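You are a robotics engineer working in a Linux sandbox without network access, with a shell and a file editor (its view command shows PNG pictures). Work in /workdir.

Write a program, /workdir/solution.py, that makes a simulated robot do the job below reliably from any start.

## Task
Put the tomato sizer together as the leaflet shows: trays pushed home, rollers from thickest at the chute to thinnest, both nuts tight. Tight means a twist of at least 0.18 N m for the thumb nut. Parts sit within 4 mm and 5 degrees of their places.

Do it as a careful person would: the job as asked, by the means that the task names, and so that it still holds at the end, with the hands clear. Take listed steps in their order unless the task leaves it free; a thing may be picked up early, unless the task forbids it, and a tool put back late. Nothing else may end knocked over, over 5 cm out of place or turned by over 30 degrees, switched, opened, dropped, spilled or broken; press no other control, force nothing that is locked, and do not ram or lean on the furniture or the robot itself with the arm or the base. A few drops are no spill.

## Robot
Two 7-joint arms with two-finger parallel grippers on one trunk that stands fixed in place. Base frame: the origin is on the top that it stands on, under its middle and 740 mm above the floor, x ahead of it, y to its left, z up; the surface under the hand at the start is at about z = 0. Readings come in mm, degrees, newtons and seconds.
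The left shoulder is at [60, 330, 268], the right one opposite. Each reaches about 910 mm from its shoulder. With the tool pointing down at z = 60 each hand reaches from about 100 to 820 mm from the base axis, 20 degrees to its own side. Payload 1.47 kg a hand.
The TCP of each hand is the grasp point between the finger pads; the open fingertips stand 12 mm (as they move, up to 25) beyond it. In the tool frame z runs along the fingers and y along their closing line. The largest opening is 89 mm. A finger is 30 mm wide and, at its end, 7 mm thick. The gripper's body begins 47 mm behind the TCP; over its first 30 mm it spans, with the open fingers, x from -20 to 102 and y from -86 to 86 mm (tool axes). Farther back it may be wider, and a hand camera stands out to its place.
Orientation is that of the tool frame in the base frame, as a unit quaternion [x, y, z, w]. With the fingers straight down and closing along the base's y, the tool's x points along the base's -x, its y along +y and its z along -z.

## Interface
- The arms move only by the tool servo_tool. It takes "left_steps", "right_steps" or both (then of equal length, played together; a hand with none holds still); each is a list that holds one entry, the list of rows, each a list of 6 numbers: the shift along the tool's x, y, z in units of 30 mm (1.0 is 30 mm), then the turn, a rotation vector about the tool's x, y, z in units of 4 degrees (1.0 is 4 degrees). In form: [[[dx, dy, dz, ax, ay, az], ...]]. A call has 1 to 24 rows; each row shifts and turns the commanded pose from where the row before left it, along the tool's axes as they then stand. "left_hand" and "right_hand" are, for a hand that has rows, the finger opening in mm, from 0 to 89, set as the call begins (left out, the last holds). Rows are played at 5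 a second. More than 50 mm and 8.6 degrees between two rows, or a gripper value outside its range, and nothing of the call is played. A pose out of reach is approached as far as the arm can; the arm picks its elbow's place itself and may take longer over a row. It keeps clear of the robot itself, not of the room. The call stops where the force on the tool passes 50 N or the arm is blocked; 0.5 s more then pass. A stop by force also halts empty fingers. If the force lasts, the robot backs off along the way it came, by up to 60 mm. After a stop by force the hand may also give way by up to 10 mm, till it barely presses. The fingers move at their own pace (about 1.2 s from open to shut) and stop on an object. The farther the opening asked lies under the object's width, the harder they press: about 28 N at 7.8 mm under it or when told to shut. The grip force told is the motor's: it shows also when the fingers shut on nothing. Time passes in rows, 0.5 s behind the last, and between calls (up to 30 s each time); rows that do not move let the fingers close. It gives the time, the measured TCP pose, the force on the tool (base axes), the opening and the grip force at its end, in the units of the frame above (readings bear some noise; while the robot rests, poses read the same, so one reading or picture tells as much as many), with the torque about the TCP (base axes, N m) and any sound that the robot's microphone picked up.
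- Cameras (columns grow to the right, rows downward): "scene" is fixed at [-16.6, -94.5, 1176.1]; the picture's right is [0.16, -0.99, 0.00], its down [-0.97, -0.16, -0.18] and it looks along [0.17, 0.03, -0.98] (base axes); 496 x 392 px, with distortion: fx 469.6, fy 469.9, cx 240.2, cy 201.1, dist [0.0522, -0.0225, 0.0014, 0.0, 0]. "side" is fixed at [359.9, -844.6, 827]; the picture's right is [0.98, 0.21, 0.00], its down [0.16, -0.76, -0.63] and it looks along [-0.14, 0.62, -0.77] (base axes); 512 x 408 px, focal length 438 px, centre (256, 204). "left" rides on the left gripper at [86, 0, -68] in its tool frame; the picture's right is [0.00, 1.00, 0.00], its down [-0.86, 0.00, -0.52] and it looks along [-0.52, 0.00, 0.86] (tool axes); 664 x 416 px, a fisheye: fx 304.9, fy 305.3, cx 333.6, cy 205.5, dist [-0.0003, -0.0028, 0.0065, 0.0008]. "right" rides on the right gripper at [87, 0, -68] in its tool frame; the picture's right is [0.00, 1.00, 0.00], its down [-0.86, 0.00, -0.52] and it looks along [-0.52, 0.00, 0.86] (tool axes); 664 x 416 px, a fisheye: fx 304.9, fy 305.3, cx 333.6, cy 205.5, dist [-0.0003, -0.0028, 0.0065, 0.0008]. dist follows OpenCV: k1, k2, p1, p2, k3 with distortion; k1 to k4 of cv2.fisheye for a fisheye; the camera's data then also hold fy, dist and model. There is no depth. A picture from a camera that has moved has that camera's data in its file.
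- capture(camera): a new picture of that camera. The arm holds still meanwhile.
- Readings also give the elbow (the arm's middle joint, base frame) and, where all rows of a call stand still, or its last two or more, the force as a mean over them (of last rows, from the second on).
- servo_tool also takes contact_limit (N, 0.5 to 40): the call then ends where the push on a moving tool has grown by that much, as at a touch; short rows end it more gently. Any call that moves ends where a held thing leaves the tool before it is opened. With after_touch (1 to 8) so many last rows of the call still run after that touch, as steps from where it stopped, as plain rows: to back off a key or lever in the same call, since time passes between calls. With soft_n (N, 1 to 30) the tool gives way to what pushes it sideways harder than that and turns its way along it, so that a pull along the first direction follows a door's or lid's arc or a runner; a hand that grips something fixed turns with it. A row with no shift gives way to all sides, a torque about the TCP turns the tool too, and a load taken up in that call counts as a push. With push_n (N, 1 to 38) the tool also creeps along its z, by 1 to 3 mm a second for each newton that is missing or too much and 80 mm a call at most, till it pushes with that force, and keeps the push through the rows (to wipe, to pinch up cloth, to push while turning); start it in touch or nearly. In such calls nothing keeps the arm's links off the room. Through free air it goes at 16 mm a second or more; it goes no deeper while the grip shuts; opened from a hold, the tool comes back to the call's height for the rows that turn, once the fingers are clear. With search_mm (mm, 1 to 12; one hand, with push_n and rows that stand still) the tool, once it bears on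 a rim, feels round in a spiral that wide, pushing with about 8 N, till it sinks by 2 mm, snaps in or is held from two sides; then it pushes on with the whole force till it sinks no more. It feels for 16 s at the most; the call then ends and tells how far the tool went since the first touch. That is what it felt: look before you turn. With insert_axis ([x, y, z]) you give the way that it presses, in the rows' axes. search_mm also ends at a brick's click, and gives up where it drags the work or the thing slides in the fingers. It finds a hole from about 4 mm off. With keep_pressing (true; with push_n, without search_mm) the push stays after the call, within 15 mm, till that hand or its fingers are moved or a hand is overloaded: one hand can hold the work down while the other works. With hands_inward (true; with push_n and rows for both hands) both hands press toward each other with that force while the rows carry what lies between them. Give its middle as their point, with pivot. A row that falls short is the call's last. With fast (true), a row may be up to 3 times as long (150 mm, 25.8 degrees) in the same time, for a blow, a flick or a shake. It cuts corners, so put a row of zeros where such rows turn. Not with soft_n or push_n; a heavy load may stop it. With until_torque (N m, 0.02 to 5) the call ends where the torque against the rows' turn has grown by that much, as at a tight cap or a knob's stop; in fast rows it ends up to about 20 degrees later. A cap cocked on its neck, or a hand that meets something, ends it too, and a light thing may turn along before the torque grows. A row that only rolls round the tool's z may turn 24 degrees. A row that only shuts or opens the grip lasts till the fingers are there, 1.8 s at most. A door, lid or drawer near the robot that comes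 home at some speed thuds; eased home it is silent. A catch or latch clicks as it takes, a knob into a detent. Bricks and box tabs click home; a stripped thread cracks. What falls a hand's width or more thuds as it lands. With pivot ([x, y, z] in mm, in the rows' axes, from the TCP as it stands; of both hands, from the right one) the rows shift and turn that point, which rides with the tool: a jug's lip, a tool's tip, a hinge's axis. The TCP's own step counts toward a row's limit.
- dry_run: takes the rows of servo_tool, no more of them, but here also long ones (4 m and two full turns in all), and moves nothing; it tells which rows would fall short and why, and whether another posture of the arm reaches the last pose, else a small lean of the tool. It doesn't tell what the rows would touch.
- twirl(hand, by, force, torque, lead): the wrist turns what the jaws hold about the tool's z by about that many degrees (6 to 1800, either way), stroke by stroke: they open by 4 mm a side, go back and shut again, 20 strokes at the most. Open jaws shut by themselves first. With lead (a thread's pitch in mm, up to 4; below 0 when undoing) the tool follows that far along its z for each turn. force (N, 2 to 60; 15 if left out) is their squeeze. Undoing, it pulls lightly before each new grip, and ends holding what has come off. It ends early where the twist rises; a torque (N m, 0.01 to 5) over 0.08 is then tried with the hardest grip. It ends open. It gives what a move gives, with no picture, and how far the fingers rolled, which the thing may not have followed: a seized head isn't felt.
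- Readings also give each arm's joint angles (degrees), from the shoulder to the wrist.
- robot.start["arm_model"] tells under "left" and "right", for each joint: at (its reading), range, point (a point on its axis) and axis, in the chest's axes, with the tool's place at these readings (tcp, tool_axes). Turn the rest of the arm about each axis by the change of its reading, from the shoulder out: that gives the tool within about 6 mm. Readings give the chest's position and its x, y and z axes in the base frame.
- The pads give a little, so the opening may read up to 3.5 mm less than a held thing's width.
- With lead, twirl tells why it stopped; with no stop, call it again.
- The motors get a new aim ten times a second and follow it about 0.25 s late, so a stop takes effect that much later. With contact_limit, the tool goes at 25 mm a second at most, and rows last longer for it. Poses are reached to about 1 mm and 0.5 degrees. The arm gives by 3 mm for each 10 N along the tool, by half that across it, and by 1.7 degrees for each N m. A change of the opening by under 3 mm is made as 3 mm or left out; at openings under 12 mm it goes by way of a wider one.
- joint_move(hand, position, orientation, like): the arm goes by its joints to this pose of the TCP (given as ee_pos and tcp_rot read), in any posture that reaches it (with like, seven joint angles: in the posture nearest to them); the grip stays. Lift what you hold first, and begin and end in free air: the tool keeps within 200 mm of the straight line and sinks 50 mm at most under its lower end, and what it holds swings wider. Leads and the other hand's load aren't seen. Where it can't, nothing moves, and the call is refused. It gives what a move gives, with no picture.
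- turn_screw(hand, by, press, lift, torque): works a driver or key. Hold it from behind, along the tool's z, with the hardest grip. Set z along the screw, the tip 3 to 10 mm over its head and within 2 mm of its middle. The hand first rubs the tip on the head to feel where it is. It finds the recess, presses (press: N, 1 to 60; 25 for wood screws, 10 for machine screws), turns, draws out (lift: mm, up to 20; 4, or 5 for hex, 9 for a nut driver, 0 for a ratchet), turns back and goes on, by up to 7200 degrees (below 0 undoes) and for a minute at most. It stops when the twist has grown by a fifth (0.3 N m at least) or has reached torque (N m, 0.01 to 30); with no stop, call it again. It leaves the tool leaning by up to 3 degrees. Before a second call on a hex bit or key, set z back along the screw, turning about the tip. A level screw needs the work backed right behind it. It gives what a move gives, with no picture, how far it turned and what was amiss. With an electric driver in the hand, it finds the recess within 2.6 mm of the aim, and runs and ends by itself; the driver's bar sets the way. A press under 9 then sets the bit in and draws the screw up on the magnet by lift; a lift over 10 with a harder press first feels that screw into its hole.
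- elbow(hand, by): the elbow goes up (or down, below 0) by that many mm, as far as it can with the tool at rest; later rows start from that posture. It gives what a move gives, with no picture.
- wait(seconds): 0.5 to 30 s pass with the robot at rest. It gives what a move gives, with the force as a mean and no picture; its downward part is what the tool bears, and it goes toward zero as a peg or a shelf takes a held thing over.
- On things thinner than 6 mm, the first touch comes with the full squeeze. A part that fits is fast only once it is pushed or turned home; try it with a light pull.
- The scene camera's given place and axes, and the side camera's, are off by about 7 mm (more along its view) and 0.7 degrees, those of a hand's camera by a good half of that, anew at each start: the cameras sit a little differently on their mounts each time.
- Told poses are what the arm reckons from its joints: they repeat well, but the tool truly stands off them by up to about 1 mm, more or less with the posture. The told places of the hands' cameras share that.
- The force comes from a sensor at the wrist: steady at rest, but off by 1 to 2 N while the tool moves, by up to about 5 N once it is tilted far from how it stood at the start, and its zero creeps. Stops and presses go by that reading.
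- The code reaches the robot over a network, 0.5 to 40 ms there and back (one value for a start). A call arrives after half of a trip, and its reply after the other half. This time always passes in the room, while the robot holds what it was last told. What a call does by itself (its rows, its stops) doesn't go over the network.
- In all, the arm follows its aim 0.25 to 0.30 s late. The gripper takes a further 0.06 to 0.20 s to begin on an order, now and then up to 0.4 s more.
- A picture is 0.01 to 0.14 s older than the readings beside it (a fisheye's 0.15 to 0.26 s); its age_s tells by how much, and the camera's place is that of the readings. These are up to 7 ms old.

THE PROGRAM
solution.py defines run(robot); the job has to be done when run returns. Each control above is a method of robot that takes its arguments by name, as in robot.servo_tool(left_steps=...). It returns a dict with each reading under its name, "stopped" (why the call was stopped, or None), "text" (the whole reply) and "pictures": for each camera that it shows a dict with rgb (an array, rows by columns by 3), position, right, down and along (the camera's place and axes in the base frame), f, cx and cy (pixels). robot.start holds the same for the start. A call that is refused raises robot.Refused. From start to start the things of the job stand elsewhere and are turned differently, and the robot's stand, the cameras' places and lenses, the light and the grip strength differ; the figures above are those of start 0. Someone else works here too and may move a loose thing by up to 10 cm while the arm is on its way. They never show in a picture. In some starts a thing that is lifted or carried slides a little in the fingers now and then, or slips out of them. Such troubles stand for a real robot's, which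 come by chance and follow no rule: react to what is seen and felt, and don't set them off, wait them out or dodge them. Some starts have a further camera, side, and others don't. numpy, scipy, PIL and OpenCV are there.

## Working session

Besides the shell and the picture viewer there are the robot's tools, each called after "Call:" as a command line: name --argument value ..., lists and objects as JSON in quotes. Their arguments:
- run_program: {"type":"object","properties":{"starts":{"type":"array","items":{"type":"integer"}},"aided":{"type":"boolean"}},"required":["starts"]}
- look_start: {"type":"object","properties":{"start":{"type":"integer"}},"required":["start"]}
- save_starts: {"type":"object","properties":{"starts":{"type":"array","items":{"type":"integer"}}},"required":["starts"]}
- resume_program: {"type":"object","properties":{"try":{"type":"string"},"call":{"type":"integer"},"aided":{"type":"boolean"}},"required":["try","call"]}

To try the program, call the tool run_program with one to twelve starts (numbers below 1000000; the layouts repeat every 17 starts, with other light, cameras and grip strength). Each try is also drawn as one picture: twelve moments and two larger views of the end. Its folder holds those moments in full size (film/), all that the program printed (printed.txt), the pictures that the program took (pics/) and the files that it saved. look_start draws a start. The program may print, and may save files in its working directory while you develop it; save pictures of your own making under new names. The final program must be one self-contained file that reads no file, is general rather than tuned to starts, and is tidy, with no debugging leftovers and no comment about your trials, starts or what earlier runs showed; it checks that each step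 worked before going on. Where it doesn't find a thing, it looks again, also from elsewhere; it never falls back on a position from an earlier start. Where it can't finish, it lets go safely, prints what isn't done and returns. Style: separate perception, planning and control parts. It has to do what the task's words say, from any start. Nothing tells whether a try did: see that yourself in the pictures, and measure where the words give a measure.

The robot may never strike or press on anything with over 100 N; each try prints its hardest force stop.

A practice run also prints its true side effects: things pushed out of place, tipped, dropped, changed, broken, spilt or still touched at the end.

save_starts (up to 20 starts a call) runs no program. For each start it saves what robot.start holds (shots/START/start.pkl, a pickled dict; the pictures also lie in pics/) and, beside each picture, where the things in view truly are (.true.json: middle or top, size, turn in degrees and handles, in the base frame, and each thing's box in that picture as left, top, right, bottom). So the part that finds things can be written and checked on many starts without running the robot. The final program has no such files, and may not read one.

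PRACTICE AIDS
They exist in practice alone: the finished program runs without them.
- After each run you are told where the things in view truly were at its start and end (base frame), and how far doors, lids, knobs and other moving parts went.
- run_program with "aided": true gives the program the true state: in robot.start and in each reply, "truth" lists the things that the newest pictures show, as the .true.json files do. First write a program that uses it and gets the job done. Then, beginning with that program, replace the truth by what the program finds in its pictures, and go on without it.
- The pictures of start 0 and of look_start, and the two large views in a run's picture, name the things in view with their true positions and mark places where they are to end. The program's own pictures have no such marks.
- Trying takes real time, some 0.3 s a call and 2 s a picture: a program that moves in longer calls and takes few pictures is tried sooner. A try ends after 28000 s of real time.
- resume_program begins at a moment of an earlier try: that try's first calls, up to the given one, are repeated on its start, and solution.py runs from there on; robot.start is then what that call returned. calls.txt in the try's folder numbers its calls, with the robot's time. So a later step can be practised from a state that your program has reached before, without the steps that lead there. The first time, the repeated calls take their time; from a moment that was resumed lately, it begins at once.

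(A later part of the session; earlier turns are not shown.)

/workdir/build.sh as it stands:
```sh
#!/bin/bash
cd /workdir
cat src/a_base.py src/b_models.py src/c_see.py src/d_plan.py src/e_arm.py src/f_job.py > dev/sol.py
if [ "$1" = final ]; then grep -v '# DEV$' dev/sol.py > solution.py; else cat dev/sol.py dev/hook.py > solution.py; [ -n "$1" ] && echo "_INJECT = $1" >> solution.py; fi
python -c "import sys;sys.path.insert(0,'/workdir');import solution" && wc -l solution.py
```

```bash
cd /workdir && sed -n 316,358p src/c_see.py; cat src/d_plan.py
```

```text
def hidden(eye, points, solids):
    """Which points lie behind one of the solids, which are pairs of a pose and boxes."""
    result = np.zeros(len(points), bool)
    for pose, boxes in solids:
        local = inverse(pose)
        enter, leave = crossing(apply(local, eye), apply(local, points), boxes)
        result |= ((enter < leave) & (enter < 1) & (leave > 0)).any(axis=1)
    return result


@dataclass
class Cover:
    """What keeps a part from being seen: solids that may stand before it, and those of its own colour."""
    solids: list
    alike: list

    def hides(self, eye, points):
        return hidden(eye, points, self.solids)

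    def confuses(self, eye, points):
        return hidden(eye, eye + 3 * (points - eye), self.alike)


@dataclass
class Exposed:
    """The edges of a model at a pose that can be seen in spite of a cover."""
    model: object
    pose: np.ndarray
    cover: Cover

    def edges(self, eye):
        points, along, inward = self.model.edges(eye)
        sight = apply(self.pose, eye), apply(self.pose, points)
        keep = ~self.cover.hides(*sight) & ~self.cover.confuses(*sight)
        return points[keep], along[keep], inward[keep]


def refit(views, thing, reach, cover=Cover([], []), spread=(20, 20, 0, 0, 0, 15), axes=None):
    """Fits a part that lies within reach (mm) of where it is thought to be.

    spread tells how far it may shift and turn in the given axes (else level ones at its middle).
    """
    kind, axes = thing.kind, shift(*thing.middle) if axes is None else axes


# =============================================================================
# Planning
# =============================================================================

OPEN, RELEASE = 89.0, 8.0
HOVER = 70.0
SWING_RADIUS = 280.0
STEEPEST = 63.0
SHOULDER_HEIGHT, WRIST, WRIST_OFFSET = 268.0, 247.0, 76.0
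FOREARM = box_points(box((-55, 300), (-65, 65), (-65, 0)), 30)


@functools.cache
def hand_points(gap, spacing):
    return np.vstack([box_points(bounds, spacing) for bounds in gripper_boxes(gap)])


def arm_points(arm, tools, gap, spacing=7):
    """Points on the gripper and under the forearm, one set for each of some tool poses."""
    sets = []
    for tool in tools:
        wrist = apply(tool, [0, 0, -WRIST])
        sets.append(np.vstack([apply(tool, hand_points(round(gap), spacing)),
                               apply(shift(*wrist) @ turn(z=bearing(arm.shoulder - wrist[:2])), FOREARM)]))
    return np.array(sets)


def distances(points, solids, enough):
    """The distance from each point to the nearest solid; below zero inside one."""
    flat = points.reshape(-1, 3)
    result = np.full(len(flat), float(enough))
    for pose, boxes in solids:
        local = apply(inverse(pose), flat)
        near = ((local > boxes.min(axis=(0, 1)) - enough) & (local < boxes.max(axis=(0, 1)) + enough)).all(axis=1)
        if near.any():
            beyond = np.maximum(boxes[:, :1] - local[near], local[near] - boxes[:, 1:])
            each = np.linalg.norm(beyond.clip(0), axis=2) + beyond.max(axis=2).clip(None, 0)
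            result[near] = np.minimum(result[near], each.min(axis=0))
    return result.reshape(points.shape[:-1])


def clearances(points, solids, enough=9.0):
    """How near some points come to each of the solids."""
    return np.array([distances(points, [solid], enough).min() for solid in solids] + [enough])


def crowding(rooms):
    """The cost of passing solids at these distances."""
    return np.inf if rooms.min() < 1.0 else ((8.0 - rooms).clip(0) ** 2).sum() / 10


def polar(arm, tool):
    """A tool pose as radius and azimuth from the shoulder, height, wrist angle and lean."""
    offset, (yaw, lean) = tool[:2, 3] - arm.shoulder, yaw_and_lean(tool)
    wrist = wrap(arm.sign * (yaw - bearing(offset)) + 180) - 180
    return np.r_[np.hypot(*offset), bearing(offset), tool[2, 3], wrist, lean]


def from_polar(arm, values):
    radius, azimuth, height, wrist, *lean = values
    position = apply(turn(z=azimuth), [radius, 0, height]) + [*arm.shoulder, 0]
    return shift(*position) @ turn(z=azimuth + arm.sign * wrist) @ turn(*lean) @ DOWN


def strain(arm, tool):
    """How awkward a tool pose is for an arm; infinite where it is plainly out of reach."""
    _, azimuth, _, wrist, *_ = polar(arm, tool)
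    joint = apply(tool, [0, 0, -WRIST])
    offset = joint - [*arm.shoulder, SHOULDER_HEIGHT]
    stretch = np.hypot(offset @ tool[:3, 2], np.linalg.norm(offset @ tool[:3, :2]) - WRIST_OFFSET)
    if not 70 < stretch < 640 or abs(wrist + 180) > 170 or abs(azimuth) > 150 or slant(tool @ DOWN) > STEEPEST:
        return np.inf
    excess = np.array([(185 - stretch) / 40, (stretch - 500) / 70, (abs(wrist + 180) - 100) / 40,
                       (arm.sign * azimuth - 45) / 25, (330 - np.linalg.norm(joint[:2] - arm.shoulder * [1, -1])) / 60])
    return float((excess.clip(0) ** 2).sum())


def in_order(candidates, *further_costs):
    """Candidates (cost, item) from the cheapest on. The further costs are worked out only when needed."""
    heap = [(cost, k, 0, item) for k, (cost, item) in enumerate(candidates) if np.isfinite(cost)]
    heapq.heapify(heap)
    while heap:
        cost, k, done, item = heapq.heappop(heap)
        if done == len(further_costs):
            yield item
        elif np.isfinite(cost := cost + further_costs[done](item)):
            heapq.heappush(heap, (cost, k, done + 1, item))


@dataclass(eq=False)
class Grasp:
    """A way to take a thing: the tool's pose in the thing's axes, the width held and the opening before."""
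    thing: Thing
    hand: np.ndarray
    width: float
    opening: float
    cost: float

    @property
    def tool(self):
        return self.thing.pose @ self.hand

    @property
    def load(self):
        """The thing's points in the tool's axes."""
        return apply(inverse(self.hand), self.thing.kind.points)


def grasps(thing):
    """Grasps from above across a part's width, and across its height where it lies on its side."""
    kind, upright = thing.kind, slant(thing.pose) < 30
    places, depths, leans = {
        "tray": ((-22, -34, -10, 0, 28) if abs(thing.pose[2, 2]) > 0.7 else (-40, 40), (-2,), (0, 10, 20, 32)),
        "roller": ((0,) if thing.laid_out else (0, 22, -22), (-10, -4), (0, 14, 28)),
        "bar": ((0, -50, 50, -90, 90), (-2,), (0, 14)),
        "nut": ((0,), (-4,) if thing.lowest < 1 else (-4, 0, 3), (0, 15, 28))}[kind.family]
    stances = [(0, depth, lean, (depth - depths[0]) / 3 + (lean / 20) ** 2)
               for depth in depths for lean in {*leans, *np.negative(leans)}]
    if kind is NUT and not upright:
        stances.append((7 if slant(thing.pose) > 135 else 1, -4, -55, 2.0))
    closings = [(1, turn(z=heading)[:3, 1]) for heading in range(0, 360, 20 if kind is NUT else 180)]
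    closings += [(2, [0, 0, sign]) for sign in (-1, 1) if kind.family != "roller"]
    for (axis, closing), place in itertools.product(closings, places):
        closing, width = thing.pose[:3, :3] @ closing, kind.size[axis]
        if abs(closing[2]) > 0.5:
            continue
        axes = level_axes(apply(thing.pose, kind.middle + [place, 0, 0]), closing)
        for (ahead, depth, lean, cost), room in itertools.product(stances, (18, 9)):
            height = max(depth, 2.5 + 15 * abs(np.sin(np.radians(lean))) - axes[2, 3])
            tool = axes @ hand_pose([ahead, 0, height], 0, lean) @ shift(z=-tip_reach(width))
            cost += abs(place - places[0]) / 25 + (room < 18) * 0.7 + 20 * closing[2] ** 2
            yield Grasp(thing, inverse(thing.pose) @ tool, width, width + room, cost)


def quarter_turns(kind, pose):
    """How many quarter turns a part is from the right way up once it has settled."""
    return round(slant(kind.settled(pose)) / 90)


def outcomes(grasp):
    """Poses over the origin in which a held part can be let go, with their costs.

    A part that lies on a wrong side is also tipped, as far as it takes to make it fall on the next one.
    """
    kind, pose = grasp.thing.kind, grasp.thing.kind.settled(grasp.thing.pose)
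    poses, turns = [pose], quarter_turns(kind, pose)
    if turns:
        axis, angle = ((pose @ grasp.hand)[:3, 1], 90) if kind is NUT else (pose[:3, 0], 48 if turns == 1 else 60)
        poses += [turn(*sign * angle * axis) @ pose for sign in (-1, 1)]
    for pose in poses:
        pose = kind.laid(turn(z=-yaw_and_lean(pose @ grasp.hand)[0]) @ pose)
        fall = max(0.0, 1.5 - apply(pose @ grasp.hand, hand_points(round(grasp.width + RELEASE), 25))[:, 2].min())
        if fall < 12 and slant(pose @ grasp.hand @ DOWN) < STEEPEST:
            yield 8 * quarter_turns(kind, pose) + fall / 4, shift(z=fall) @ pose


def fit_for_seating(kind, hand):
    """Bars have to be held near the middle, and nuts on the axis that they are turned about."""
    aside = np.linalg.norm(apply(hand, [0, 0, 17])[:2])
    if kind is NUT:
        return aside < 3 and slant(hand) > 174
    return kind is not BAR or aside < 9 and slant(hand) > 165


def ways_in(seat):
    """The ways into a seat with their costs. A tray may enter askew to get past something in front of its bay."""
    home, family = seat.home, seat.kind.family
    if family == "tray":
        mouth = np.array([10 - WALL_OUTER, home[1, 3], 0])
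        stations = [shift(x, 0, z) @ home for x, z in ((-110, 12), (-110, 0), (-86, 0))]
        return [(abs(skew) / 2 + (left - 67) / 8, [about(mouth, turn(z=skew)) @ pose for pose in stations] + [shift(x=-left) @ home])
                for skew in (0, 3, -3, 6, -6, 9, -9) for left in (67, 78)]
    if family == "nut":
        return [(0, [shift(z=z) @ home @ turn(z=heading - twist) for z, twist in ((16, 0), (0, 0), (0, 70), (0, 140))])
                for heading in range(0, 360, 30)]
    return [(0, [shift(z=z) @ home @ turn(z=heading) for z in (34 if family == "roller" else 27, 0)]) for heading in (0, 180)]


@dataclass(eq=False)
class Transfer:
    """One arm takes a thing and brings it through the poses of way, to a seat or (None) aside."""
    arm: object
    grasp: Grasp
    seat: Seat
    way: list

    def tools(self):
        return [pose @ self.grasp.hand for pose in self.way]


def forward(arm, end):
    """Polar poses from one in the narrow room beside the mast straight forward into the open."""
    tool = from_polar(arm, end)
    if arm.sign * end[1] < 70 or tool[0, 3] > 190:
        return [end]
    way = [polar(arm, shift(x=x) @ tool) for x in np.linspace(0, 210 - tool[0, 3], 4)]
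    return [np.r_[values[:3], end[3] + wrap(values[3] - end[3]), values[4:]] for values in way]


def detours(arm, first, last):
    """The corners of ways between two polar poses: round the shoulder, direct, and wide."""
    if np.abs(first - last)[[1, 3]].max() < 20:
        return [[first, last]]
    bend = np.array([0, 25, 0, -25 * arm.sign, 0, 0]) * np.sign(last[1] - first[1])
    swing, wide = ([np.r_[max(end[0], SWING_RADIUS), end[1:]] for end in ends] for ends in ((first, last), (first + bend, last - bend)))
    return [[first, *corners, last] for corners in (swing, [], wide)]


def courses(arm, first, last):
    """Ways between two polar poses as lists of small steps, the best first."""
    plans, out, back = detours(arm, first, last), forward(arm, first), forward(arm, last)
    if len(plans) > 1 and len(out + back) > 2:
        plans = [out + corners + back[::-1] for corners in detours(arm, out[-1], back[-1])] + plans
    for corners in plans:
        course = [first]
        for a, b in zip(corners, corners[1:]):
            change = b - a
            count = int(max(np.hypot(change[0], change[2]) / 32, abs(change[1]) * max(a[0], b[0]) / 1800,
                            abs(change[1] + arm.sign * change[3]) / 6.5, np.linalg.norm(change[4:]) / 4.5) + 0.99)
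            course += [a + change * (k + 1) / count for k in range(count)]
        yield course


class Planner:
    """Chooses arms, grasps and routes that keep clear of what the scene holds."""
    LOW_AIR = np.eye(4), np.array([box((-999, 1999), (-1999, 1999), (-50, 35))])

    def __init__(self, scene):
        self.scene = scene

    def route(self, arm, start, end, grasp=None, roll=None):
        """Up, across and down, with the open hand or with a grasped thing; None if there is no clear way."""
        first, last = polar(arm, start), polar(arm, end)
        if roll is not None:
            first[3] = roll + wrap(first[3] - roll)
        solids = self.scene.solids(grasp and grasp.thing) + [self.LOW_AIR]
        best = np.inf, None
        for rank, course in enumerate(courses(arm, first, last)):
            for floor in range(max(70, int(min(first[2], last[2]))), 400, 25):
                effort = 2 * rank + (floor - min(first[2], last[2])) / 100
                if effort > best[0]:
                    break
                tools = [from_polar(arm, np.r_[values[:2], max(values[2], floor), values[3:]]) for values in course]
                rooms = distances(arm_points(arm, tools, grasp.width if grasp else OPEN, 25), solids, 20).min(axis=1)
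                if grasp:
                    load = np.array([apply(tool, grasp.load[::2]) for tool in tools])
                    rooms = np.minimum(rooms, np.minimum(distances(load, solids, 20),
                                                         distances(load, self.scene.columns, 8) + 12).min(axis=1))
                cost = effort + ((20 - rooms) ** 2).sum() / 20
                if rooms.min() > 3 and cost < best[0]:
                    best = cost, line(start, tools[0], 40) + tools[1:] + line(tools[-1], end, 40)
                if rooms.min() >= 20:
                    break
        return best[1]

    def viewpoints(self, arms, target, reach, pitches, yaws=range(0, 360, 30)):
        """Arms and tool poses from which the hand's camera sees a point from that far."""
        ahead = apply(HAND_CAMERA, [0, -0.15 * reach, reach])
        views = [(arm, hand_pose(target, yaw, pitch) @ shift(*-ahead), k + abs(wrap(yaw)) / 150)
                 for arm in arms for yaw in yaws for k, pitch in enumerate(pitches)]
        return in_order([(cost + strain(arm, tool) + arm.parked, (arm, tool)) for arm, tool, cost in views],
                        lambda view: crowding(clearances(arm_points(view[0], [view[1]], OPEN, 25), self.scene.solids(), 30) - 20))

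    def way_out(self, thing):
        """The shift that frees a part from the bays of the sizer before it is lifted; mostly none."""
        x, y, z = apply(inverse(self.scene.sizer), thing.points).T
        under = (abs(x) < WALL_OUTER + 2) & (abs(y) < BAY_EDGE) & (z < LINTEL) & (x.min() < -WALL_OUTER)
        return shift(*-np.max(x[under] + WALL_OUTER + 5, initial=0) * self.scene.sizer[:3, 0])

    def room_to_pick(self, arm, grasp):
        tools = [shift(z=height) @ grasp.tool for height in (0, 25, 50, HOVER)] + [self.way_out(grasp.thing) @ grasp.tool]
        points = arm_points(arm, tools, grasp.opening)
        return clearances(points, self.scene.solids(grasp.thing)) if points[..., 2].min() > 0.5 else np.zeros(1)

    def room_to_place(self, plan):
        scene, thing = self.scene, plan.grasp.thing
        solids = scene.fixtures() + [other.solid for other in (scene.loose if plan.seat else scene.things()) if other is not thing]
        rooms = clearances(arm_points(plan.arm, plan.tools(), plan.grasp.width + RELEASE), solids)
        part = np.vstack([apply(pose, thing.kind.points) for pose in plan.way])
        others = [solid for solid in solids if solid[1] is not SIZER_BOXES] + scene.columns
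        return np.r_[rooms, clearances(part, others) + 1]

    def buried(self, thing):
        """Whether another loose part lies on a thing."""
        above = np.vstack([thing.points + [0, 0, height] for height in (12, 24)])
        return clearances(above, [other.solid for other in self.scene.loose
                                  if other is not thing and other.middle[2] > thing.middle[2] + 3]).min() < -1

    def picking(self, arm, grasp):
        cost = 0.5 * arm.parked + strain(arm, grasp.tool)
        return cost + crowding(self.room_to_pick(arm, grasp)) + 30 * self.buried(grasp.thing) if np.isfinite(cost) else cost

    def placing(self, plan):
        cost = max(strain(plan.arm, tool) for tool in plan.tools())
        return cost + crowding(self.room_to_place(plan)) if np.isfinite(cost) else cost

    def to_seats(self, arms, seats):
        """Transfers that bring a known part straight to one of the seats, by preference to the first."""
        plans, picking = [], functools.cache(self.picking)
        for rank, seat in enumerate(seats):
            choice = [grasp for thing in self.scene.known(seat.kind) if thing.laid_out
                      for grasp in grasps(thing) if fit_for_seating(seat.kind, grasp.hand)]
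            for arm, (cost, way) in itertools.product(arms, ways_in(seat)):
                way = [arm.sizer @ pose for pose in way]
                plans += [(3.0 * rank + cost + grasp.cost, Transfer(arm, grasp, seat, way)) for grasp in choice]
        return in_order(plans, lambda plan: np.inf if strain(plan.arm, plan.grasp.tool) > 4 else picking(plan.arm, plan.grasp),
                        self.placing)

    def approaches(self):
        """The room that the parts still to be fitted need: before the empty bays, and on the sizer."""
        boxes = [box((-200, -60), seat.home[1, 3] + np.array([-38, 38]), (0, 60))
                 for seat in STEPS[0] if seat not in self.scene.fitted]
        return [(self.scene.sizer, np.array(boxes + [box((-70, 70), (-130, 130), (0, 200))]))]

    def free_spots(self, arms, thing):
        """Places on the table where a part is in nobody's way and easy to take again, the best first."""
        kind, sizer = thing.kind, self.scene.sizer
        solids = self.scene.solids(thing) + self.scene.columns + self.approaches()
        spots = [sizer @ shift(*spot) @ turn(z=heading) for spot in level_grid((-280, 161), (-440, 441), 0, 40).reshape(-1, 3)
                 for heading in ((0,) if kind is NUT else (0, 90))]
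        rooms = distances(np.array([apply(spot @ kind.sides[0], kind.points[::5]) for spot in spots]), solids, 80).min(axis=1)

        def easiest(arm, pose):
            return min(strain(arm, hand_pose([*pose[:2, 3], 40], yaw)) for yaw in (0, 120, 240))

        costs = [((80 - room) / 15 + distance(spot, thing.pose) / 200
                  + min(easiest(arm, spot) + easiest(arm, sizer) for arm in arms), spot)
                 for room, spot in zip(rooms, spots) if room > 30]
        return sorted(costs, key=lambda entry: entry[0])

    def aside(self, arms, options, holder=None):
        """Transfers that put a thing down on a free spot with one of the given grasps, nearer to the right way up."""
        kind, picking = options[0].thing.kind, functools.cache(self.picking)
        spots = [(cost, spot @ turn(z=heading)) for cost, spot in self.free_spots(arms, options[0].thing)[:10]
                 for heading in range(0, 360, 45 if kind is NUT else 180)]

        def tipping_on(plan):
            """How hard it will be to tip the part further where it lands."""
            landed = Thing(kind, tidy_pose(kind, kind.settled(plan.way[-1])))
            turns = quarter_turns(kind, landed.pose)
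            useful = [grasp for grasp in grasps(landed) if any(quarter_turns(kind, pose) < turns for _, pose in outcomes(grasp))
                      ] if turns else []
            return min([8.0 * turns] + [self.picking(arm, grasp) for grasp in useful for arm in arms])

        def transfers(arm, grasp, pose):
            return [(cost, Transfer(arm, grasp, None, [shift(z=z) @ spot @ pose for z in (40, 0)])) for cost, spot in spots]

        holds = in_order([(grasp.cost + cost, (arm, grasp, pose)) for grasp in options for cost, pose in outcomes(grasp)
                          for arm in ([holder] if holder else arms)], lambda hold: 0.0 if holder else picking(*hold[:2]))
        for hold in holds:
            yield from itertools.islice(in_order(transfers(*hold), self.placing, tipping_on), 8 if holder else 3)

    def in_bay(self, tray, seat):
        """Whether a tray stands with its nose in its bay, so that it can be pushed home."""
        offset = six_of(inverse(self.scene.sizer @ seat.home) @ tray.pose)
        return offset[0] > -100 and abs(offset[1]) < 8 and np.abs(offset[3:]).max() < 9

    def pushes(self, arms, tray, seat):
        """Arms, openings and tool poses that push a tray home by its end wall: astride its tab, or shut beside it."""
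        plans = []
        for arm, (aside, gap), heading, lean in itertools.product(arms, ((0, 26), (23, 0), (-23, 0)), (0, 180), (12, 0, -12, -22)):
            home = arm.sizer @ seat.home
            ahead = (home - tray.pose)[:3, 3] @ home[:3, 0]
            start, near, end = (pose @ shift(-TRAY_HALF - out, aside, 14) @ turn(y=-tilt) @ shift(x=-15) @ hand_pose([0, 0, tip_reach(gap)], heading)
                                for pose, out, tilt in ((tray.pose, 8, lean), (home, min(15, ahead + 5), 12), (home, 0, 12)))
            tools = [shift(z=45) @ start, start, near, end]
            plans.append(((12 - lean) / 24 + (gap == 0) + 2 * arm.parked + max(strain(arm, tool) for tool in tools), (arm, gap, tools)))

        def room(plan):
            arm, gap, (above, start, near, end) = plan
            return crowding(clearances(arm_points(arm, [above, start, *line(start, near, 20), end], gap), self.scene.solids(tray)) + 1)

        return in_order(plans, room)
```

```bash
cd /workdir && cat src/e_arm.py; sed -n 1,300p src/f_job.py
```

```text
# =============================================================================
# Control
# =============================================================================

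ROW_UNITS = np.array([30.0, 30.0, 30.0, 4.0, 4.0, 4.0])
MOST_ROWS = 24


class Setback(Exception):
    """A step didn't go as planned; the job goes on from what is then seen."""


class Stuck(Exception):
    """The job can't be finished."""


class Arm:
    """One arm with its readings, its commanded pose, its camera and its own fix on the sizer."""

    def __init__(self, robot, side):
        self.robot, self.side = robot, side
        self.sign = 1 if side == "right" else -1
        self.shoulder = np.array(robot.start["arm_model"][side]["point"][0][:2])
        self.mount, self.sizer, self.parked, self.rolled = None, None, False, 0.0
        self.missed, self.doubted, self.dropped, self.bumps = [], [], False, 0
        self.read(robot.start)
        self.aim = self.pose

    def read(self, reply):
        self.reply = reply
        self.pose = shift(*reply[f"{self.side}_ee_pos"])
        self.pose[:3, :3] = Rotation.from_quat(reply[f"{self.side}_tcp_rot"]).as_matrix()
        self.force = np.array(reply[f"{self.side}_contact_force"])
        self.gap = reply[f"{self.side}_finger_gap"]
        self.roll = -180 - reply[f"{self.side}_joint angles"][6]

    def steps(self, poses):
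        rows = [(six_of(inverse(a) @ b) / ROW_UNITS).tolist() for a, b in zip([self.aim] + poses, poses)]
        return {f"{self.side}_steps": [rows]}

    def reaches(self, *legs):
        """Whether the arm can follow these lists of poses, one after the other."""
        share = (MOST_ROWS - sum(min(len(leg), 4) for leg in legs)) // max(1, sum(len(leg) > 4 for leg in legs)) + 4
        poses = [leg[k] for leg in legs
                 for k in np.unique(np.linspace(len(leg) - 1, 0, share, endpoint=False).round().astype(int)
                                    if len(leg) > share else np.arange(len(leg)))]
        if any(self.shuns(leg[-1]) for leg in legs):
            return False
        try:
            short = re.search(r"fall short: row (\d+)", self.robot.dry_run(**self.steps(poses))["text"])
        except self.robot.Refused:
            return False
        if short:
            self.doubted.append(poses[int(short[1]) - 1])
        return not short

    def shuns(self, pose):
        """Whether a pose is close to one that the arm didn't reach, or that a dry run put in doubt."""
        return any((np.abs(six_of(inverse(other) @ pose)) < [limit] * 3 + [6] * 3).all()
                   for others, limit in ((self.missed, 30), (self.doubted, 6)) for other in others)

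    def play(self, poses, grip=None, **options):
        """Moves through the poses. Returns why the move was stopped, or None; a lost part is a setback."""
        self.parked, self.doubted = False, []
        if grip is not None:
            options[f"{self.side}_hand"] = float(grip)
        for first in range(0, len(poses), MOST_ROWS):
            part = poses[first:first + MOST_ROWS]
            self.read(self.robot.servo_tool(**self.steps(part), **options))
            lag = six_of(inverse(self.pose) @ part[-1])
            slack = np.array([0.6, 0.6, 0.6, 0.33, 0.33, 0.33])
            self.aim = self.pose @ step(np.clip(lag, -slack, slack))
            if self.reply["stopped"] or "push_n" in options:
                self.aim = self.pose
                if "left the tool" in (self.reply["stopped"] or ""):
                    self.dropped = True
                    raise Setback(f"the part slipped out of the {self.side} hand")
                return self.reply["stopped"]
            if np.abs(lag).max() > 8:
                return "it fell short"
        return None

    def follow(self, poses, grip=None):
        """Moves through free air. Where that fails, the arm keeps away from the goal in future."""
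        stopped = self.play(poses, grip)
        if stopped:
            self.missed.append(poses[-1])
            self.bumps += "short" not in stopped
            raise (Stuck if self.bumps > 2 else Setback)(f"the {self.side} arm didn't get through: {stopped}")

    def move(self, target, length=40.0, **options):
        return self.play(line(self.aim, target, length), **options)

    def rise(self, height, **options):
        return self.move(shift(z=height) @ self.aim, 20, **options)

    def grip(self, opening):
        self.play([self.aim], opening)

    def touch_down(self, target, beyond=4.0, force=3.0):
        """Lowers the tool till it bears. Returns how far above the target that was."""
        self.move(shift(z=-beyond) @ target, 2, contact_limit=force)
        return self.pose[2, 3] - target[2, 3]

    def feel(self, force):
        """Presses down and feels round for the place where the held part sinks in."""
        down = self.aim[:3, :3].T @ [0, 0, -1]
        return self.play([self.aim] * 3, push_n=force, search_mm=4, insert_axis=down.tolist())

    def twirl(self, **options):
        self.read(self.robot.twirl(hand=self.side, **options))
        self.aim, self.rolled = self.pose, float(re.search(r"fingers rolled: (\S+)", self.reply["text"])[1])
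        return self.reply["stopped"]

    def look(self):
        self.read(self.robot.wait(seconds=0.5))
        picture = self.robot.capture(camera=self.side)["pictures"][self.side]
        if self.mount is None:
            self.mount = mount_by_fingers([View(picture, self.pose, self.gap, HAND_CAMERA)])
        return View(picture, self.pose, self.gap, self.mount)


class Job:
    """Finds the things, then fits one part after the other and checks each."""
    SURVEY = ((-170, -280), (90, -280), (90, 300), (-130, 300))
    SWEEP = ((-200, 0), (-60, -440), (170, -440), (0, -220), (0, 220), (200, 380), (-250, 180),
             (-250, -180), (-60, 430), (110, 0), (-250, -420), (-250, 400))
    ROUND_ABOUT = ((0, 30, -30), (-120, -90, -150), (120, 90, 150))
    NUT_TORQUE = 0.3
    MOST_MOVES = 45

    def __init__(self, robot):
        self.robot = robot
        self.arms = [Arm(robot, side) for side in ("right", "left")]
        self.scene = Scene([arm.shoulder for arm in self.arms])
        self.planner = Planner(self.scene)
        self.held, self.jammed = None, set()

    @property
    def fitters(self):
        """The arms that have their own fix on the sizer."""
        return [arm for arm in self.arms if arm.sizer is not None]

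    def waiting(self, seats=SEATS):
        return [seat for seat in seats if seat not in self.scene.fitted]

    # ---- moving about

    def way_to(self, arm, target, grasp=None):
        return self.planner.route(arm, arm.aim, target, grasp, arm.roll)

    def park(self, arm):
        if not arm.parked:
            spot = from_polar(arm, [330, -75 * arm.sign, 320, -180, 0, 0])
            above = shift(z=max(0.0, 320 - arm.aim[2, 3])) @ arm.aim
            arm.follow(self.way_to(arm, spot) or line(arm.aim, above, 40) + line(above, spot, 40), OPEN)
            arm.parked = True

    def ready(self, arm, target, *legs):
        """The route to target, if the arm can follow it and then the further legs; else None."""
        for other in self.arms:
            if other is not arm:
                self.park(other)
        route = self.way_to(arm, target)
        return route if route and arm.reaches(route, *legs) else None

    def view(self, arms, target, reach, pitches=(-25, -10, 10), **options):
        """A picture of a point by one of the hands; None if none of them gets there."""
        for arm, tool in itertools.islice(self.planner.viewpoints(arms, target, reach, pitches, **options), 8):
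            route = self.ready(arm, tool)
            if route:
                arm.follow(route, OPEN)
                return arm.look()
        return None

    def views_round(self, arms, target, reach, sides, pitches=(0, -12, 10, -25)):
        views = [self.view(arms, target, reach, pitches, yaws=yaws) for yaws in sides]
        return [view for view in views if view]

    # ---- finding things

    def fixed_views(self):
        for arm in self.arms:
            self.park(arm)
        return [View(self.robot.capture(camera=name)["pictures"][name])
                for name in self.robot.start["pictures"] if name not in ("left", "right")]

    def sizer_views(self):
        """Pictures that may show the sizer: those of the fixed cameras, then more and more from the hands."""
        yield from self.fixed_views()
        for arm, azimuth in itertools.product(self.arms, (20, -20, 55)):
            tool = from_polar(arm, [300, arm.sign * azimuth, 320, -30 if azimuth > 0 else -330, 0, 0])
            route = self.ready(arm, tool)
            if route:
                arm.follow(route, OPEN)
                yield arm.look()

    def locate_sizer(self):
        for view in self.sizer_views():
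            score, pose = find_sizer(view)
            if score > 0.5:
                self.scene.sizer = pose
                return
        raise Stuck("the sizer is nowhere to be seen")

    def locate_leaflet(self):
        for yaws in ((0,), (-25, 25), (-45, 45)):
            view = self.view(self.arms, apply(self.scene.sizer, [190, 0, 130]), 330, (20, 5), yaws=yaws)
            self.scene.leaflet = view and find_leaflet(view, self.scene.sizer)
            if self.scene.leaflet is not None:
                return

    def calibrate(self, arm):
        """Takes the arm's own fix on the sizer, and with it the mount of its camera."""
        views = self.views_round([arm], apply(self.scene.sizer, [0, 0, WALL_TOP]), 220,
                                 ((0, 30, -30), (-90, -60, -120), (90, 60, 120)), (-25, -10, 10))
        if not views:
            return
        mount = mount_by_fingers(views)
        views = [View(view.picture, view.tool, view.gap, mount) for view in views]
        _, rough = max(map(find_sizer, views), key=lambda found: found[0])
        for notches in (0, 1, -1):
            mount, sizer, support = calibrate(views, rough @ shift(y=notches * (NOTCHES[0] - NOTCHES[1])))
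            dbg('calibrate', arm.side, len(views), six_of(sizer), round(support, 2))  # DEV
            if support > 0.72:
                arm.mount, arm.sizer, self.scene.sizer = mount, sizer, sizer
                return

    def inspect(self, target, reach):
        view = self.view(self.fitters, target, reach) or self.view(self.arms, target, reach)
        if view:
            self.scene.notice(view)

    def examine(self, kind, target):
        """Looks at a place from three sides for a part that may lie any way."""
        views = self.views_round(self.fitters, target + [0, 0, 25], 190 + 0.5 * kind.size[0], self.ROUND_ABOUT)
        note('examine', kind=kind.name, target=target, scene=self.scene, views=len(views), mounts={a.side: a.mount for a in self.arms})  # DEV
        thing = len(views) > 1 and locate(views, kind, target, self.scene.cover(kind.colour))
        if thing and self.scene.within(thing.middle):
            self.scene.add(thing)
        for view in views:
            self.scene.notice(view)

    def survey(self):
        self.locate_sizer()
        self.locate_leaflet()
        for arm in sorted(self.arms, key=lambda arm: arm.parked):
            self.calibrate(arm)
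        if not self.fitters:
            raise Setback("no hand gets a clear view of the sizer")
        for x, y in self.SURVEY:
            self.inspect(apply(self.scene.sizer, [x, y, 0]), 400)
        dbg('known', len(self.scene.loose), self.scene.leaflet is not None, self.scene.rack_filled)  # DEV

    def follow_leads(self, kind, visited, most):
        """Looks closely at the likeliest places where a missing part's colour was seen."""
        scene = self.scene
        for _ in range(most):
            lead = next((lead for lead in scene.leads(kind)
                         if all(np.linalg.norm(lead - other) > 70 for other in visited)), None)
            if lead is None or not scene.missing(kind):
                return
            dbg('lead', kind.name, lead)  # DEV
            visited.append(lead)
            if kind.colour not in scene.upset:
                self.inspect(lead, 300)
            if scene.missing(kind):
                self.examine(kind, lead)

    def search(self, kind):
        """Looks about for the missing parts of a kind: by the hints, with the fixed cameras, then all over the table."""
        scene, visited = self.scene, []
        self.follow_leads(kind, visited, 2)
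        for place in (None, *self.SWEEP):
            if not scene.missing(kind):
                return
            scene.hints.clear()
            if place is None:
                for view in self.fixed_views():
                    scene.notice(view)
                if kind.colour in scene.upset:
                    scene.hint(kind, scene.sizer[:3, 3])
            else:
                self.inspect(apply(scene.sizer, [*place, 0]), 380)
            self.follow_leads(kind, visited, 3 if place is None else 1)

    def seen_in_seat(self, views, arm, seat, within):
        """Whether the views show a part in its seat, within that many mm."""
        scene, home = self.scene, Thing(seat.kind, arm.sizer @ seat.home)
        thing = refit(views, home, 4, scene.cover(seat.kind.colour, scene.fitted.get(seat)), (3, 3, 2, 1, 1, 2))
        error = np.linalg.norm(thing.ends - home.ends, axis=1).max()
        dbg('  confirm' if len(views) == 1 else '  review', seat.name, six_of(inverse(home.pose) @ thing.pose), round(error, 1), round(thing.support, 2), round(thing.shown, 2))  # DEV
        return thing.support > 0.45 and error < within

    def review(self):
        """Looks at the sizer from three sides and sets right which seats count as filled."""
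        scene = self.scene
        arm = min(self.fitters, key=lambda arm: np.linalg.norm(arm.shoulder - scene.sizer[:2, 3]))
        views = self.views_round([arm], apply(arm.sizer, [-20, 0, 50]), 280, ((0, 20, -20), (-60, -80, -40), (60, 80, 40)))
        note('review', side=arm.side, mount=arm.mount, sizer=arm.sizer, scene=scene, views=len(views))  # DEV
        for seats in STEPS if len(views) > 1 else ():
            for seat in seats:
                if not self.seen_in_seat(views, arm, seat, 4):
                    if scene.fitted.pop(seat, None):
                        print(f"The {seat.name} is out of its place.")
                        self.lose(seat.kind, apply(arm.sizer, seat.home[:3, 3]))
                elif seat not in scene.fitted and seat.kind.family in ("roller", "bar") and scene.missing(seat.kind):
                    scene.fitted[seat] = Thing(seat.kind, arm.sizer @ seat.home)
            if self.waiting(seats):
                return

    def lose(self, kind, point):
        """Notes that a part lies near a point in a way that isn't known."""
        self.scene.upset.add(kind.colour)
        self.scene.hint(kind, point)

    # ---- taking and carrying

    def choose(self, plans):
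        """Goes to look at the thing of the first plan that its arm can carry out, and gives that plan."""
        failures = collections.Counter()
        for plan in itertools.islice(plans, 300):
            arm, grasp, tools = plan.arm, plan.grasp, plan.tools()
            above = shift(z=HOVER) @ grasp.tool
            if failures[arm, grasp] > 2 or any(map(arm.shuns, [grasp.tool, above] + tools)):
                continue
            carry = self.planner.route(arm, above, tools[0], grasp)
            route = carry and self.ready(arm, above, [grasp.tool, above], carry, tools[1:])
            dbg('  try', arm.side, plan.seat.name if plan.seat else 'aside ' + grasp.thing.kind.name, polar(arm, grasp.tool).round(), polar(arm, tools[0]).round(), grasp.opening, bool(carry), bool(route))  # DEV
            if route:
                arm.follow(route, OPEN)
                return plan
            failures[arm, grasp] += 1
            if failures.total() > 80:
                break
        return None

    def aim_at(self, plan):
        """Looks once more from just above the thing and moves the grasp to where it is."""
        arm, grasp, scene = plan.arm, plan.grasp, self.scene
        view, old = arm.look(), grasp.thing
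        thing = refit([view], old, 7, scene.cover(old.kind.colour, old))
        dbg('  refit', old.kind.name, six_of(inverse(old.pose) @ thing.pose), round(thing.support, 2), round(thing.shown, 2))  # DEV
        if thing.support < 0.6 and (old.laid_out or scene.gone(view, old)):
            raise Setback(f"the {old.kind.name} isn't where it was")
        if thing.support >= 0.6:
            old.pose = thing.pose
        old.quality = np.inf
        scene.notice(view)
        if self.planner.room_to_pick(arm, grasp).min() < 0.3:
            raise Setback(f"there is no room to take the {thing.kind.name}")

    def pick(self, plan):
        arm, grasp, thing = plan.arm, plan.grasp, plan.grasp.thing
        try:
            self.aim_at(plan)
            arm.follow(line(arm.aim, shift(z=HOVER - 12) @ grasp.tool, 3), grasp.opening)
            if arm.move(grasp.tool, 3.5, contact_limit=6):
                if thing.laid_out or arm.pose[2, 3] - grasp.tool[2, 3] > 5:
                    raise Setback(f"the fingers met something above the {thing.kind.name}")
                arm.rise(1.0)
                grasp.hand = inverse(thing.pose) @ arm.aim
            arm.grip(0)
            if abs(arm.gap - grasp.width) > 3:
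                raise Setback(f"the fingers didn't close on the {thing.kind.name}")
            if plan.seat and thing.kind.family != "roller":
                self.check_hold(plan, lifted=False)
        except Setback:
            self.lose(thing.kind, thing.middle)
            raise
        finally:
            self.scene.forget(thing)
        self.held, arm.dropped = plan, False
        self.lift(plan)

    def lift(self, plan):
        """Raises a part that has just been gripped. One that is caught on something is left lying."""
        arm, thing, low = plan.arm, plan.grasp.thing, plan.arm.aim
        free = self.planner.way_out(thing) @ low
        if arm.play(line(low, free, 4) + line(free, shift(z=20) @ free, 5), contact_limit=12):
            arm.move(low, 4, contact_limit=12)
            self.release(plan)
            self.lose(thing.kind, thing.middle)
            arm.missed.append(low)
            raise Setback(f"the {thing.kind.name} is caught on something")
        arm.follow(line(arm.aim, shift(z=HOVER) @ free, 15))

    def check_hold(self, plan, lifted=True):
        """Measures how the part now sits between the fingers."""
        arm, grasp = plan.arm, plan.grasp
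        kind, view = grasp.thing.kind, arm.look()
        guess = arm.pose @ inverse(grasp.hand)
        if not lifted:
            guess[2, 3] = grasp.thing.pose[2, 3]
        thing = find_in_hand(view, Thing(kind, guess), Cover(self.scene.fixtures()[:2], []), lifted)
        dbg('  hold', six_of(shift(z=-17) @ inverse(arm.pose) @ thing.pose @ grasp.hand @ shift(z=17)), round(thing.support, 2), round(thing.marked, 2))  # DEV
        note('hold', kind=kind.name, side=arm.side, mount=arm.mount, hand=grasp.hand, fitted=thing.pose)  # DEV
        if abs(arm.gap - grasp.width) > 3 or thing.merit < 0.5 or kind is BAR and thing.marked < 0.35:
            raise Setback(f"the {kind.name} isn't seen as expected between the fingers")
        grasp.hand = inverse(thing.pose) @ arm.pose

    def carry(self, plan):
        route = self.way_to(plan.arm, plan.tools()[0], plan.grasp)
        if not route:
            raise Setback(f"there is no clear way for the {plan.grasp.thing.kind.name}")
        inject(self, plan, route)  # DEV
        plan.arm.follow(route)

    def release(self, plan):
        """Lets go and draws the fingers up along their pads."""
        arm, self.held = plan.arm, None
        arm.grip(plan.grasp.width + RELEASE)
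        clear = shift(*35 * level_axes([0, 0, 0], arm.aim[:3, 1])[:3, 2]) @ arm.aim
        arm.follow(line(arm.aim, clear, 12) + line(clear, shift(z=HOVER - 35) @ clear, 18))

    def put_down(self, plan):
        """Carries the held part to a free spot and leaves it there."""
        self.carry(plan)
        thing = Thing(plan.grasp.thing.kind, plan.way[-1])
        plan.arm.touch_down(plan.tools()[-1], beyond=4.0 * (thing.lowest < 0.1))
```

```bash
cd /workdir && sed -n 300,540p src/f_job.py; cat dev/hook.py
```

```text
        plan.arm.touch_down(plan.tools()[-1], beyond=4.0 * (thing.lowest < 0.1))
        self.release(plan)
        if thing.kind.colour in self.scene.upset:
            self.lose(thing.kind, thing.middle)
        else:
            self.scene.add(thing)

    def put_away_held(self):
        """Puts the part in the hand on a free spot."""
        arm, grasp = self.held.arm, self.held.grasp
        arm.rise(40)
        grasp.thing.pose = arm.pose @ inverse(grasp.hand)
        for plan in itertools.islice(self.planner.aside(self.fitters, [grasp], holder=arm), 16):
            route = self.way_to(arm, plan.tools()[0], grasp)
            if route and arm.reaches(route, plan.tools()[1:]):
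                return self.put_down(plan)
        raise Stuck(f"there is no free spot for the {grasp.thing.kind.name}")

    # ---- fitting

    def insert_tray(self, plan):
        """Sets a tray on the plate and slides it part of the way into its bay."""
        arm, (_, low, *inward) = plan.arm, plan.tools()
        height = arm.touch_down(low)
        dbg('  tray height', round(height, 1))  # DEV
        if abs(height) > 3.9:
            raise Setback("the tray didn't come down on the plate")
        for aside, lift in ((0, 0), (1.5, 0), (-1.5, 0), (0, 1.2), (0, -1.2)):
            offset = shift(*arm.sizer[:3, :3] @ [0, aside, height + lift])
            arm.move(offset @ low, 4)
            if not any(arm.move(offset @ tool, 4, contact_limit=9) for tool in inward):
                return
            dbg('  tray blocked', six_of(inverse(inward[-1]) @ arm.pose), arm.force)  # DEV
            arm.move(offset @ low, 4)
        raise Setback("the tray doesn't go into its bay")

    def push_home(self, tray, seat):
        """Pushes a tray that stands in its bay till it meets the back wall. Gives the arm that did it."""
        hitches = 0
        for arm, gap, (above, start, near, home) in itertools.islice(self.planner.pushes(self.fitters, tray, seat), 24):
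            route = self.ready(arm, above, [start, near, home])
            dbg('  push try', arm.side, gap, polar(arm, start).round(), bool(route))  # DEV
            if not route:
                continue
            arm.follow(route, gap)
            if arm.move(start, 3, contact_limit=6):
                arm.missed.append(start)
                arm.move(above, 10)
                hitches += 1
                if hitches < 3:
                    continue
                raise Setback(f"the fingers don't get down in front of the {seat.name}")
            inward = arm.sizer[:3, 0]
            arm.move(near, 4, contact_limit=15)
            for force in (12, 25):
                arm.move(shift(*5 * inward) @ home, 2, contact_limit=force)
                short = (home - arm.pose)[:3, 3] @ inward
                dbg('  push', round(short, 1), arm.force, arm.reply['stopped'])  # DEV
                if short < 1.5:
                    break
            back = shift(*-min(15, np.linalg.norm((arm.aim - start)[:3, 3])) * inward) @ arm.aim
            arm.follow(line(arm.aim, back, 8) + line(back, shift(z=HOVER) @ back, 20))
            if short < 2.5:
                return arm
            break
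        self.jammed.add(seat)
        raise Setback(f"the {seat.name} can't be pushed home")

    def lay_in(self, plan):
        """Lowers a roller into its notches or a bar over its stud and pins."""
        arm, home = plan.arm, plan.tools()[-1]
        height = arm.touch_down(home, force=4)
        dbg('  lay', round(height, 1), arm.force)  # DEV
        if height > 2.5:
            arm.feel(8)
            dbg('  feel', six_of(shift(*-home[:3, 3]) @ arm.pose)[:3], arm.reply['stopped'])  # DEV
        if arm.pose[2, 3] - home[2, 3] > 2.5:
            raise Setback(f"the {plan.seat.name} doesn't go down")

    def start_thread(self, plan):
        """Turns a nut onto its stud till a light pull shows that it has caught."""
        arm, home = plan.arm, plan.tools()[1]
        height = arm.touch_down(home)
        dbg('  nut touch', round(height, 1), arm.force, (arm.pose - home)[:2, 3])  # DEV
        for _ in range(2):
            arm.play([arm.aim @ turn(z=20 * k) for k in range(8)], push_n=5)
            bearing_at = arm.pose[2, 3]  # DEV
            caught = arm.move(shift(z=6) @ arm.aim, 1, contact_limit=4)
            dbg('  nut start', round(bearing_at - home[2, 3], 1), round(arm.pose[2, 3] - home[2, 3], 1), arm.force, caught)  # DEV
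            if caught:
                arm.play([arm.aim] * 2, push_n=3)
                return
            arm.play([arm.aim @ turn(z=-20 * k) for k in range(8)])
            arm.touch_down(home)
            arm.feel(8)
            dbg('  feel', six_of(shift(*-home[:3, 3]) @ arm.pose)[:3], arm.reply['stopped'])  # DEV
        raise Setback(f"the {plan.seat.name} doesn't catch its thread")

    def screw_on(self, plan):
        """Runs a nut down till it is tight on the bar. One that jams in its first turns is taken off again."""
        arm, rolled = plan.arm, 0.0
        home = plan.tools()[1]  # DEV
        self.start_thread(plan)
        for _ in range(8):
            stopped = arm.twirl(by=1440, lead=1.0, torque=self.NUT_TORQUE)
            rolled += arm.rolled
            dbg('  twirl', (arm.pose - home)[:3, 3], rolled, stopped)  # DEV
            if "torque asked" in (stopped or ""):
                if rolled > 4 * 360:
                    return
                break
        for _ in range(4):
            if arm.twirl(by=-1440, lead=-1.0, torque=3 * self.NUT_TORQUE) and abs(arm.gap - plan.grasp.width) < 3:
                break
        raise Setback(f"the {plan.seat.name} didn't turn tight")

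    def fit_part(self, plan):
        arm, seat, kind = plan.arm, plan.seat, plan.seat.kind
        self.carry(plan)
        self.check_hold(plan)
        if not fit_for_seating(kind, plan.grasp.hand) or self.planner.room_to_place(plan).min() < -1:
            raise Setback(f"the {kind.name} has slid in the fingers")
        arm.follow(line(arm.aim, plan.tools()[0], 5))
        {"tray": self.insert_tray, "nut": self.screw_on}.get(kind.family, self.lay_in)(plan)
        self.finish(seat, Thing(kind, plan.way[-1]), plan)

    def finish(self, seat, thing, plan=None):
        """Lets go of a part that is in its seat or (a tray) on its way in, and makes sure that it ends up home."""
        try:
            if plan:
                self.release(plan)
            arm = self.push_home(thing, seat) if seat.kind.family == "tray" else plan.arm
            arm.grip(OPEN)
            if not self.seen_in_seat([arm.look()], arm, seat, 8):
                raise Setback(f"the {seat.name} isn't seen in its place")
        except Setback:
            self.lose(thing.kind, thing.middle)
            raise
        self.scene.fitted[seat] = Thing(seat.kind, arm.sizer @ seat.home)

    # ---- the whole job

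    def transfers(self, seats):
        """What to do next, in groups by preference: fit a part, clear the way for it, or lay it better."""
        planner, wanted = self.planner, [thing for thing in self.scene.loose if any(thing.kind is seat.kind for seat in seats)]
        fallen = [thing for thing in self.scene.loose if not thing.laid_out and thing.lowest > 1]
        for thing in fallen:
            yield planner.aside(self.fitters, list(grasps(thing)))
        yield planner.to_seats(self.fitters, seats)
        in_the_way = [thing for thing in self.scene.loose if clearances(thing.points, planner.approaches()).min() < 0]
        for thing in dict.fromkeys(in_the_way + wanted):
            yield planner.aside(self.fitters, list(grasps(thing)))

    def advance(self):
        """Makes the next move of the first step that isn't finished."""
        seats = next(filter(None, map(self.waiting, STEPS)))
        for seat in seats:
            if self.scene.missing(seat.kind):
                self.search(seat.kind)
        seats = seats if seats[0].kind.family == "tray" else seats[:1]
        for seat in seats:
            for thing in self.scene.known(seat.kind):
                if thing.kind.family == "tray" and self.planner.in_bay(thing, seat) and seat not in self.jammed:
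                    self.scene.forget(thing)
                    return self.finish(seat, thing)
        if not any(self.scene.known(seat.kind) for seat in seats):
            raise Stuck(f"the {seats[0].kind.name} is nowhere to be seen")
        plan = next(filter(None, map(self.choose, self.transfers(seats))), None)
        if not plan:
            raise Stuck(f"no hand can take the {seats[0].kind.name}")
        dbg('PLAN', plan.seat.name if plan.seat else 'aside', plan.arm.side, plan.arm.reply['time'])  # DEV
        self.pick(plan)
        self.jammed = {seat for seat in self.jammed if seat.kind is not plan.grasp.thing.kind}
        if plan.seat:
            self.fit_part(plan)
        else:
            self.put_down(plan)

    def recover(self):
        """Frees the hands after a setback and sees what has become of the part."""
        plan = self.held
        if plan and abs(plan.arm.gap - plan.grasp.width) < 3 and not plan.arm.dropped:
            self.put_away_held()
        elif plan:
            self.held = None
            self.lose(plan.grasp.thing.kind, apply(plan.arm.pose @ inverse(plan.grasp.hand), plan.grasp.thing.kind.middle))
            dbg('  LOST at', apply(inverse(self.scene.sizer), plan.arm.pose[:3, 3]), 'from', apply(inverse(self.scene.sizer), plan.grasp.thing.pose[:3, 3]))  # DEV
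        for arm in self.arms:
            if not arm.parked:
                if arm.gap > 5:
                    arm.grip(min(OPEN, arm.gap + RELEASE))
                arm.rise(max(0.0, 170 - arm.pose[2, 3]))
                arm.grip(OPEN)
        if plan and plan.arm.dropped: where(self, plan.grasp.thing.kind)  # DEV
        if self.fitters and self.scene.hints and distance(self.scene.hints[0][1], self.scene.sizer) < 170:
            self.review()

    def assemble(self):
        surveyed = troubled = False
        for _ in range(self.MOST_MOVES):
            try:
                if troubled:
                    self.recover()
                    troubled = False
                if not surveyed:
                    self.survey()
                    surveyed = True
                if self.waiting():
                    self.advance()
                if not self.waiting():
                    self.review()
                    if not self.waiting():
                        return
            except Setback as setback:
                print(f"Trying again: {setback}.")
                troubled = True
        raise Stuck("it takes too many tries")

    def withdraw(self):
        """Sets down what is still held, straight below, and parks both arms."""
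        if self.held:
            arm = self.held.arm
            arm.touch_down(shift(z=-arm.pose[2, 3]) @ arm.pose)
            self.release(self.held)
        for arm in self.arms:
            self.park(arm)

    def run(self):
        for task in (self.assemble, self.withdraw):
            try:
                task()
            except (Stuck, Setback) as trouble:
                print(f"Giving up: {trouble}.")
        missing = ", ".join(seat.name for seat in self.waiting())
        print(f"Not done: {missing}." if missing else "The sizer is put together.")


def run(robot):
    Job(robot).run()


# ---- development logging (not part of the final file)
import pickle as _pickle, time as _time, traceback as _tb, sys as _sys
np.set_printoptions(precision=1, suppress=True, linewidth=220)
_run = run
_print = print


def dbg(*a):
    with open("dbg.txt", "a") as f:
        _print(*[str(x).replace("the force on the tool changed by as much as was asked; the commanded pose now lies on the row's line, as far along as the tool got", "touch") for x in a], f"#{len(_LOG._log)}", file=f)


def print(*a):
    dbg(*a)
    _print(*[str(x)[:150] for x in a])


def note(tag, **kw):
    if "scene" in kw:
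        s = kw["scene"]
        kw["scene"] = dict(sizer=s.sizer, leaflet=s.leaflet, rack=s.rack, loose=[(t.kind.name, t.pose.copy()) for t in s.loose], fitted=[(k.name, t.pose) for k, t in s.fitted.items()])
    _LOG._log.append(("note", tag, kw))


class _Log:
    def __init__(self, robot):
        self._robot, self.start, self.Refused, self._log = robot, robot.start, robot.Refused, []
        self._log.append(("start", {}, self._small(robot.start)))

    def _small(self, reply):
        reply = dict(reply)
        if reply.get("pictures"):
            reply["pictures"] = {k: {**p, "rgb": cv2.imencode(".png", p["rgb"])[1]} for k, p in reply["pictures"].items()}
        return reply

    def __getattr__(self, name):
        def call(**kw):
            try:
                reply = getattr(self._robot, name)(**kw)
            except self.Refused as e:
                self._log.append((name, kw, {"refused": str(e)}))
                print("   REFUSED", name, e)
                raise
            self._log.append((name, kw, self._small(reply)))
            return reply
        return call


def run(robot):
    log = _Log(robot)
    globals()["_LOG"] = log
    try:
        _run(log)
    except Exception:
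        _tb.print_exc(file=_sys.stdout)
    finally:
        _pickle.dump(log._log, open("log.pkl", "wb"))


def where(job, kind):
    job.fixed_views()
    seen = {}
    for n, kw, r in _LOG._log[-4:]:
        for t in (r.get("truth") or []) if n == "capture" else []:
            if t["name"].split()[-1] == kind.family and (kind.family != "roller" or t["name"] == kind.name):
                seen[tuple(np.round(t["centre"], -1))] = t
    dbg("  TRUTH", kind.name, [(np.round(apply(inverse(job.scene.sizer), t["centre"])).astype(int).tolist(), round(t["tilt"])) for t in seen.values()])


_INJECT = {}
_rng = None


def inject(job, plan, route):
    """Practice only: lets the part fall somewhere on its way."""
    global _rng
    if _rng is None:
        _rng = np.random.default_rng(int(abs(job.robot.start["left_ee_pos"][0]) * 10) + _INJECT.get("seed", 0))
    family = plan.grasp.thing.kind.family
    left = _INJECT.get("count", {})
    if plan.seat and left.get(family, 0) > 0 and _rng.random() < _INJECT.get("p", 1):
        left[family] -= 1
        k = max(1, int(len(route) * _rng.uniform(*_INJECT["span"])))
        plan.arm.follow(route[:k])
        plan.arm.follow([plan.arm.aim @ turn(*_rng.normal(0, 2.5, 3).clip(-4, 4) * (j + 1)) for j in range(3)])
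        plan.arm.grip(OPEN)
        plan.arm.dropped = True
        raise Setback("dropped on purpose")
```

```bash
cd /workdir && ./build.sh && ls runs | tail -5
```

```text
2138 solution.py
016_start7
017_start11
017_start28
017_start31
018_start7
```

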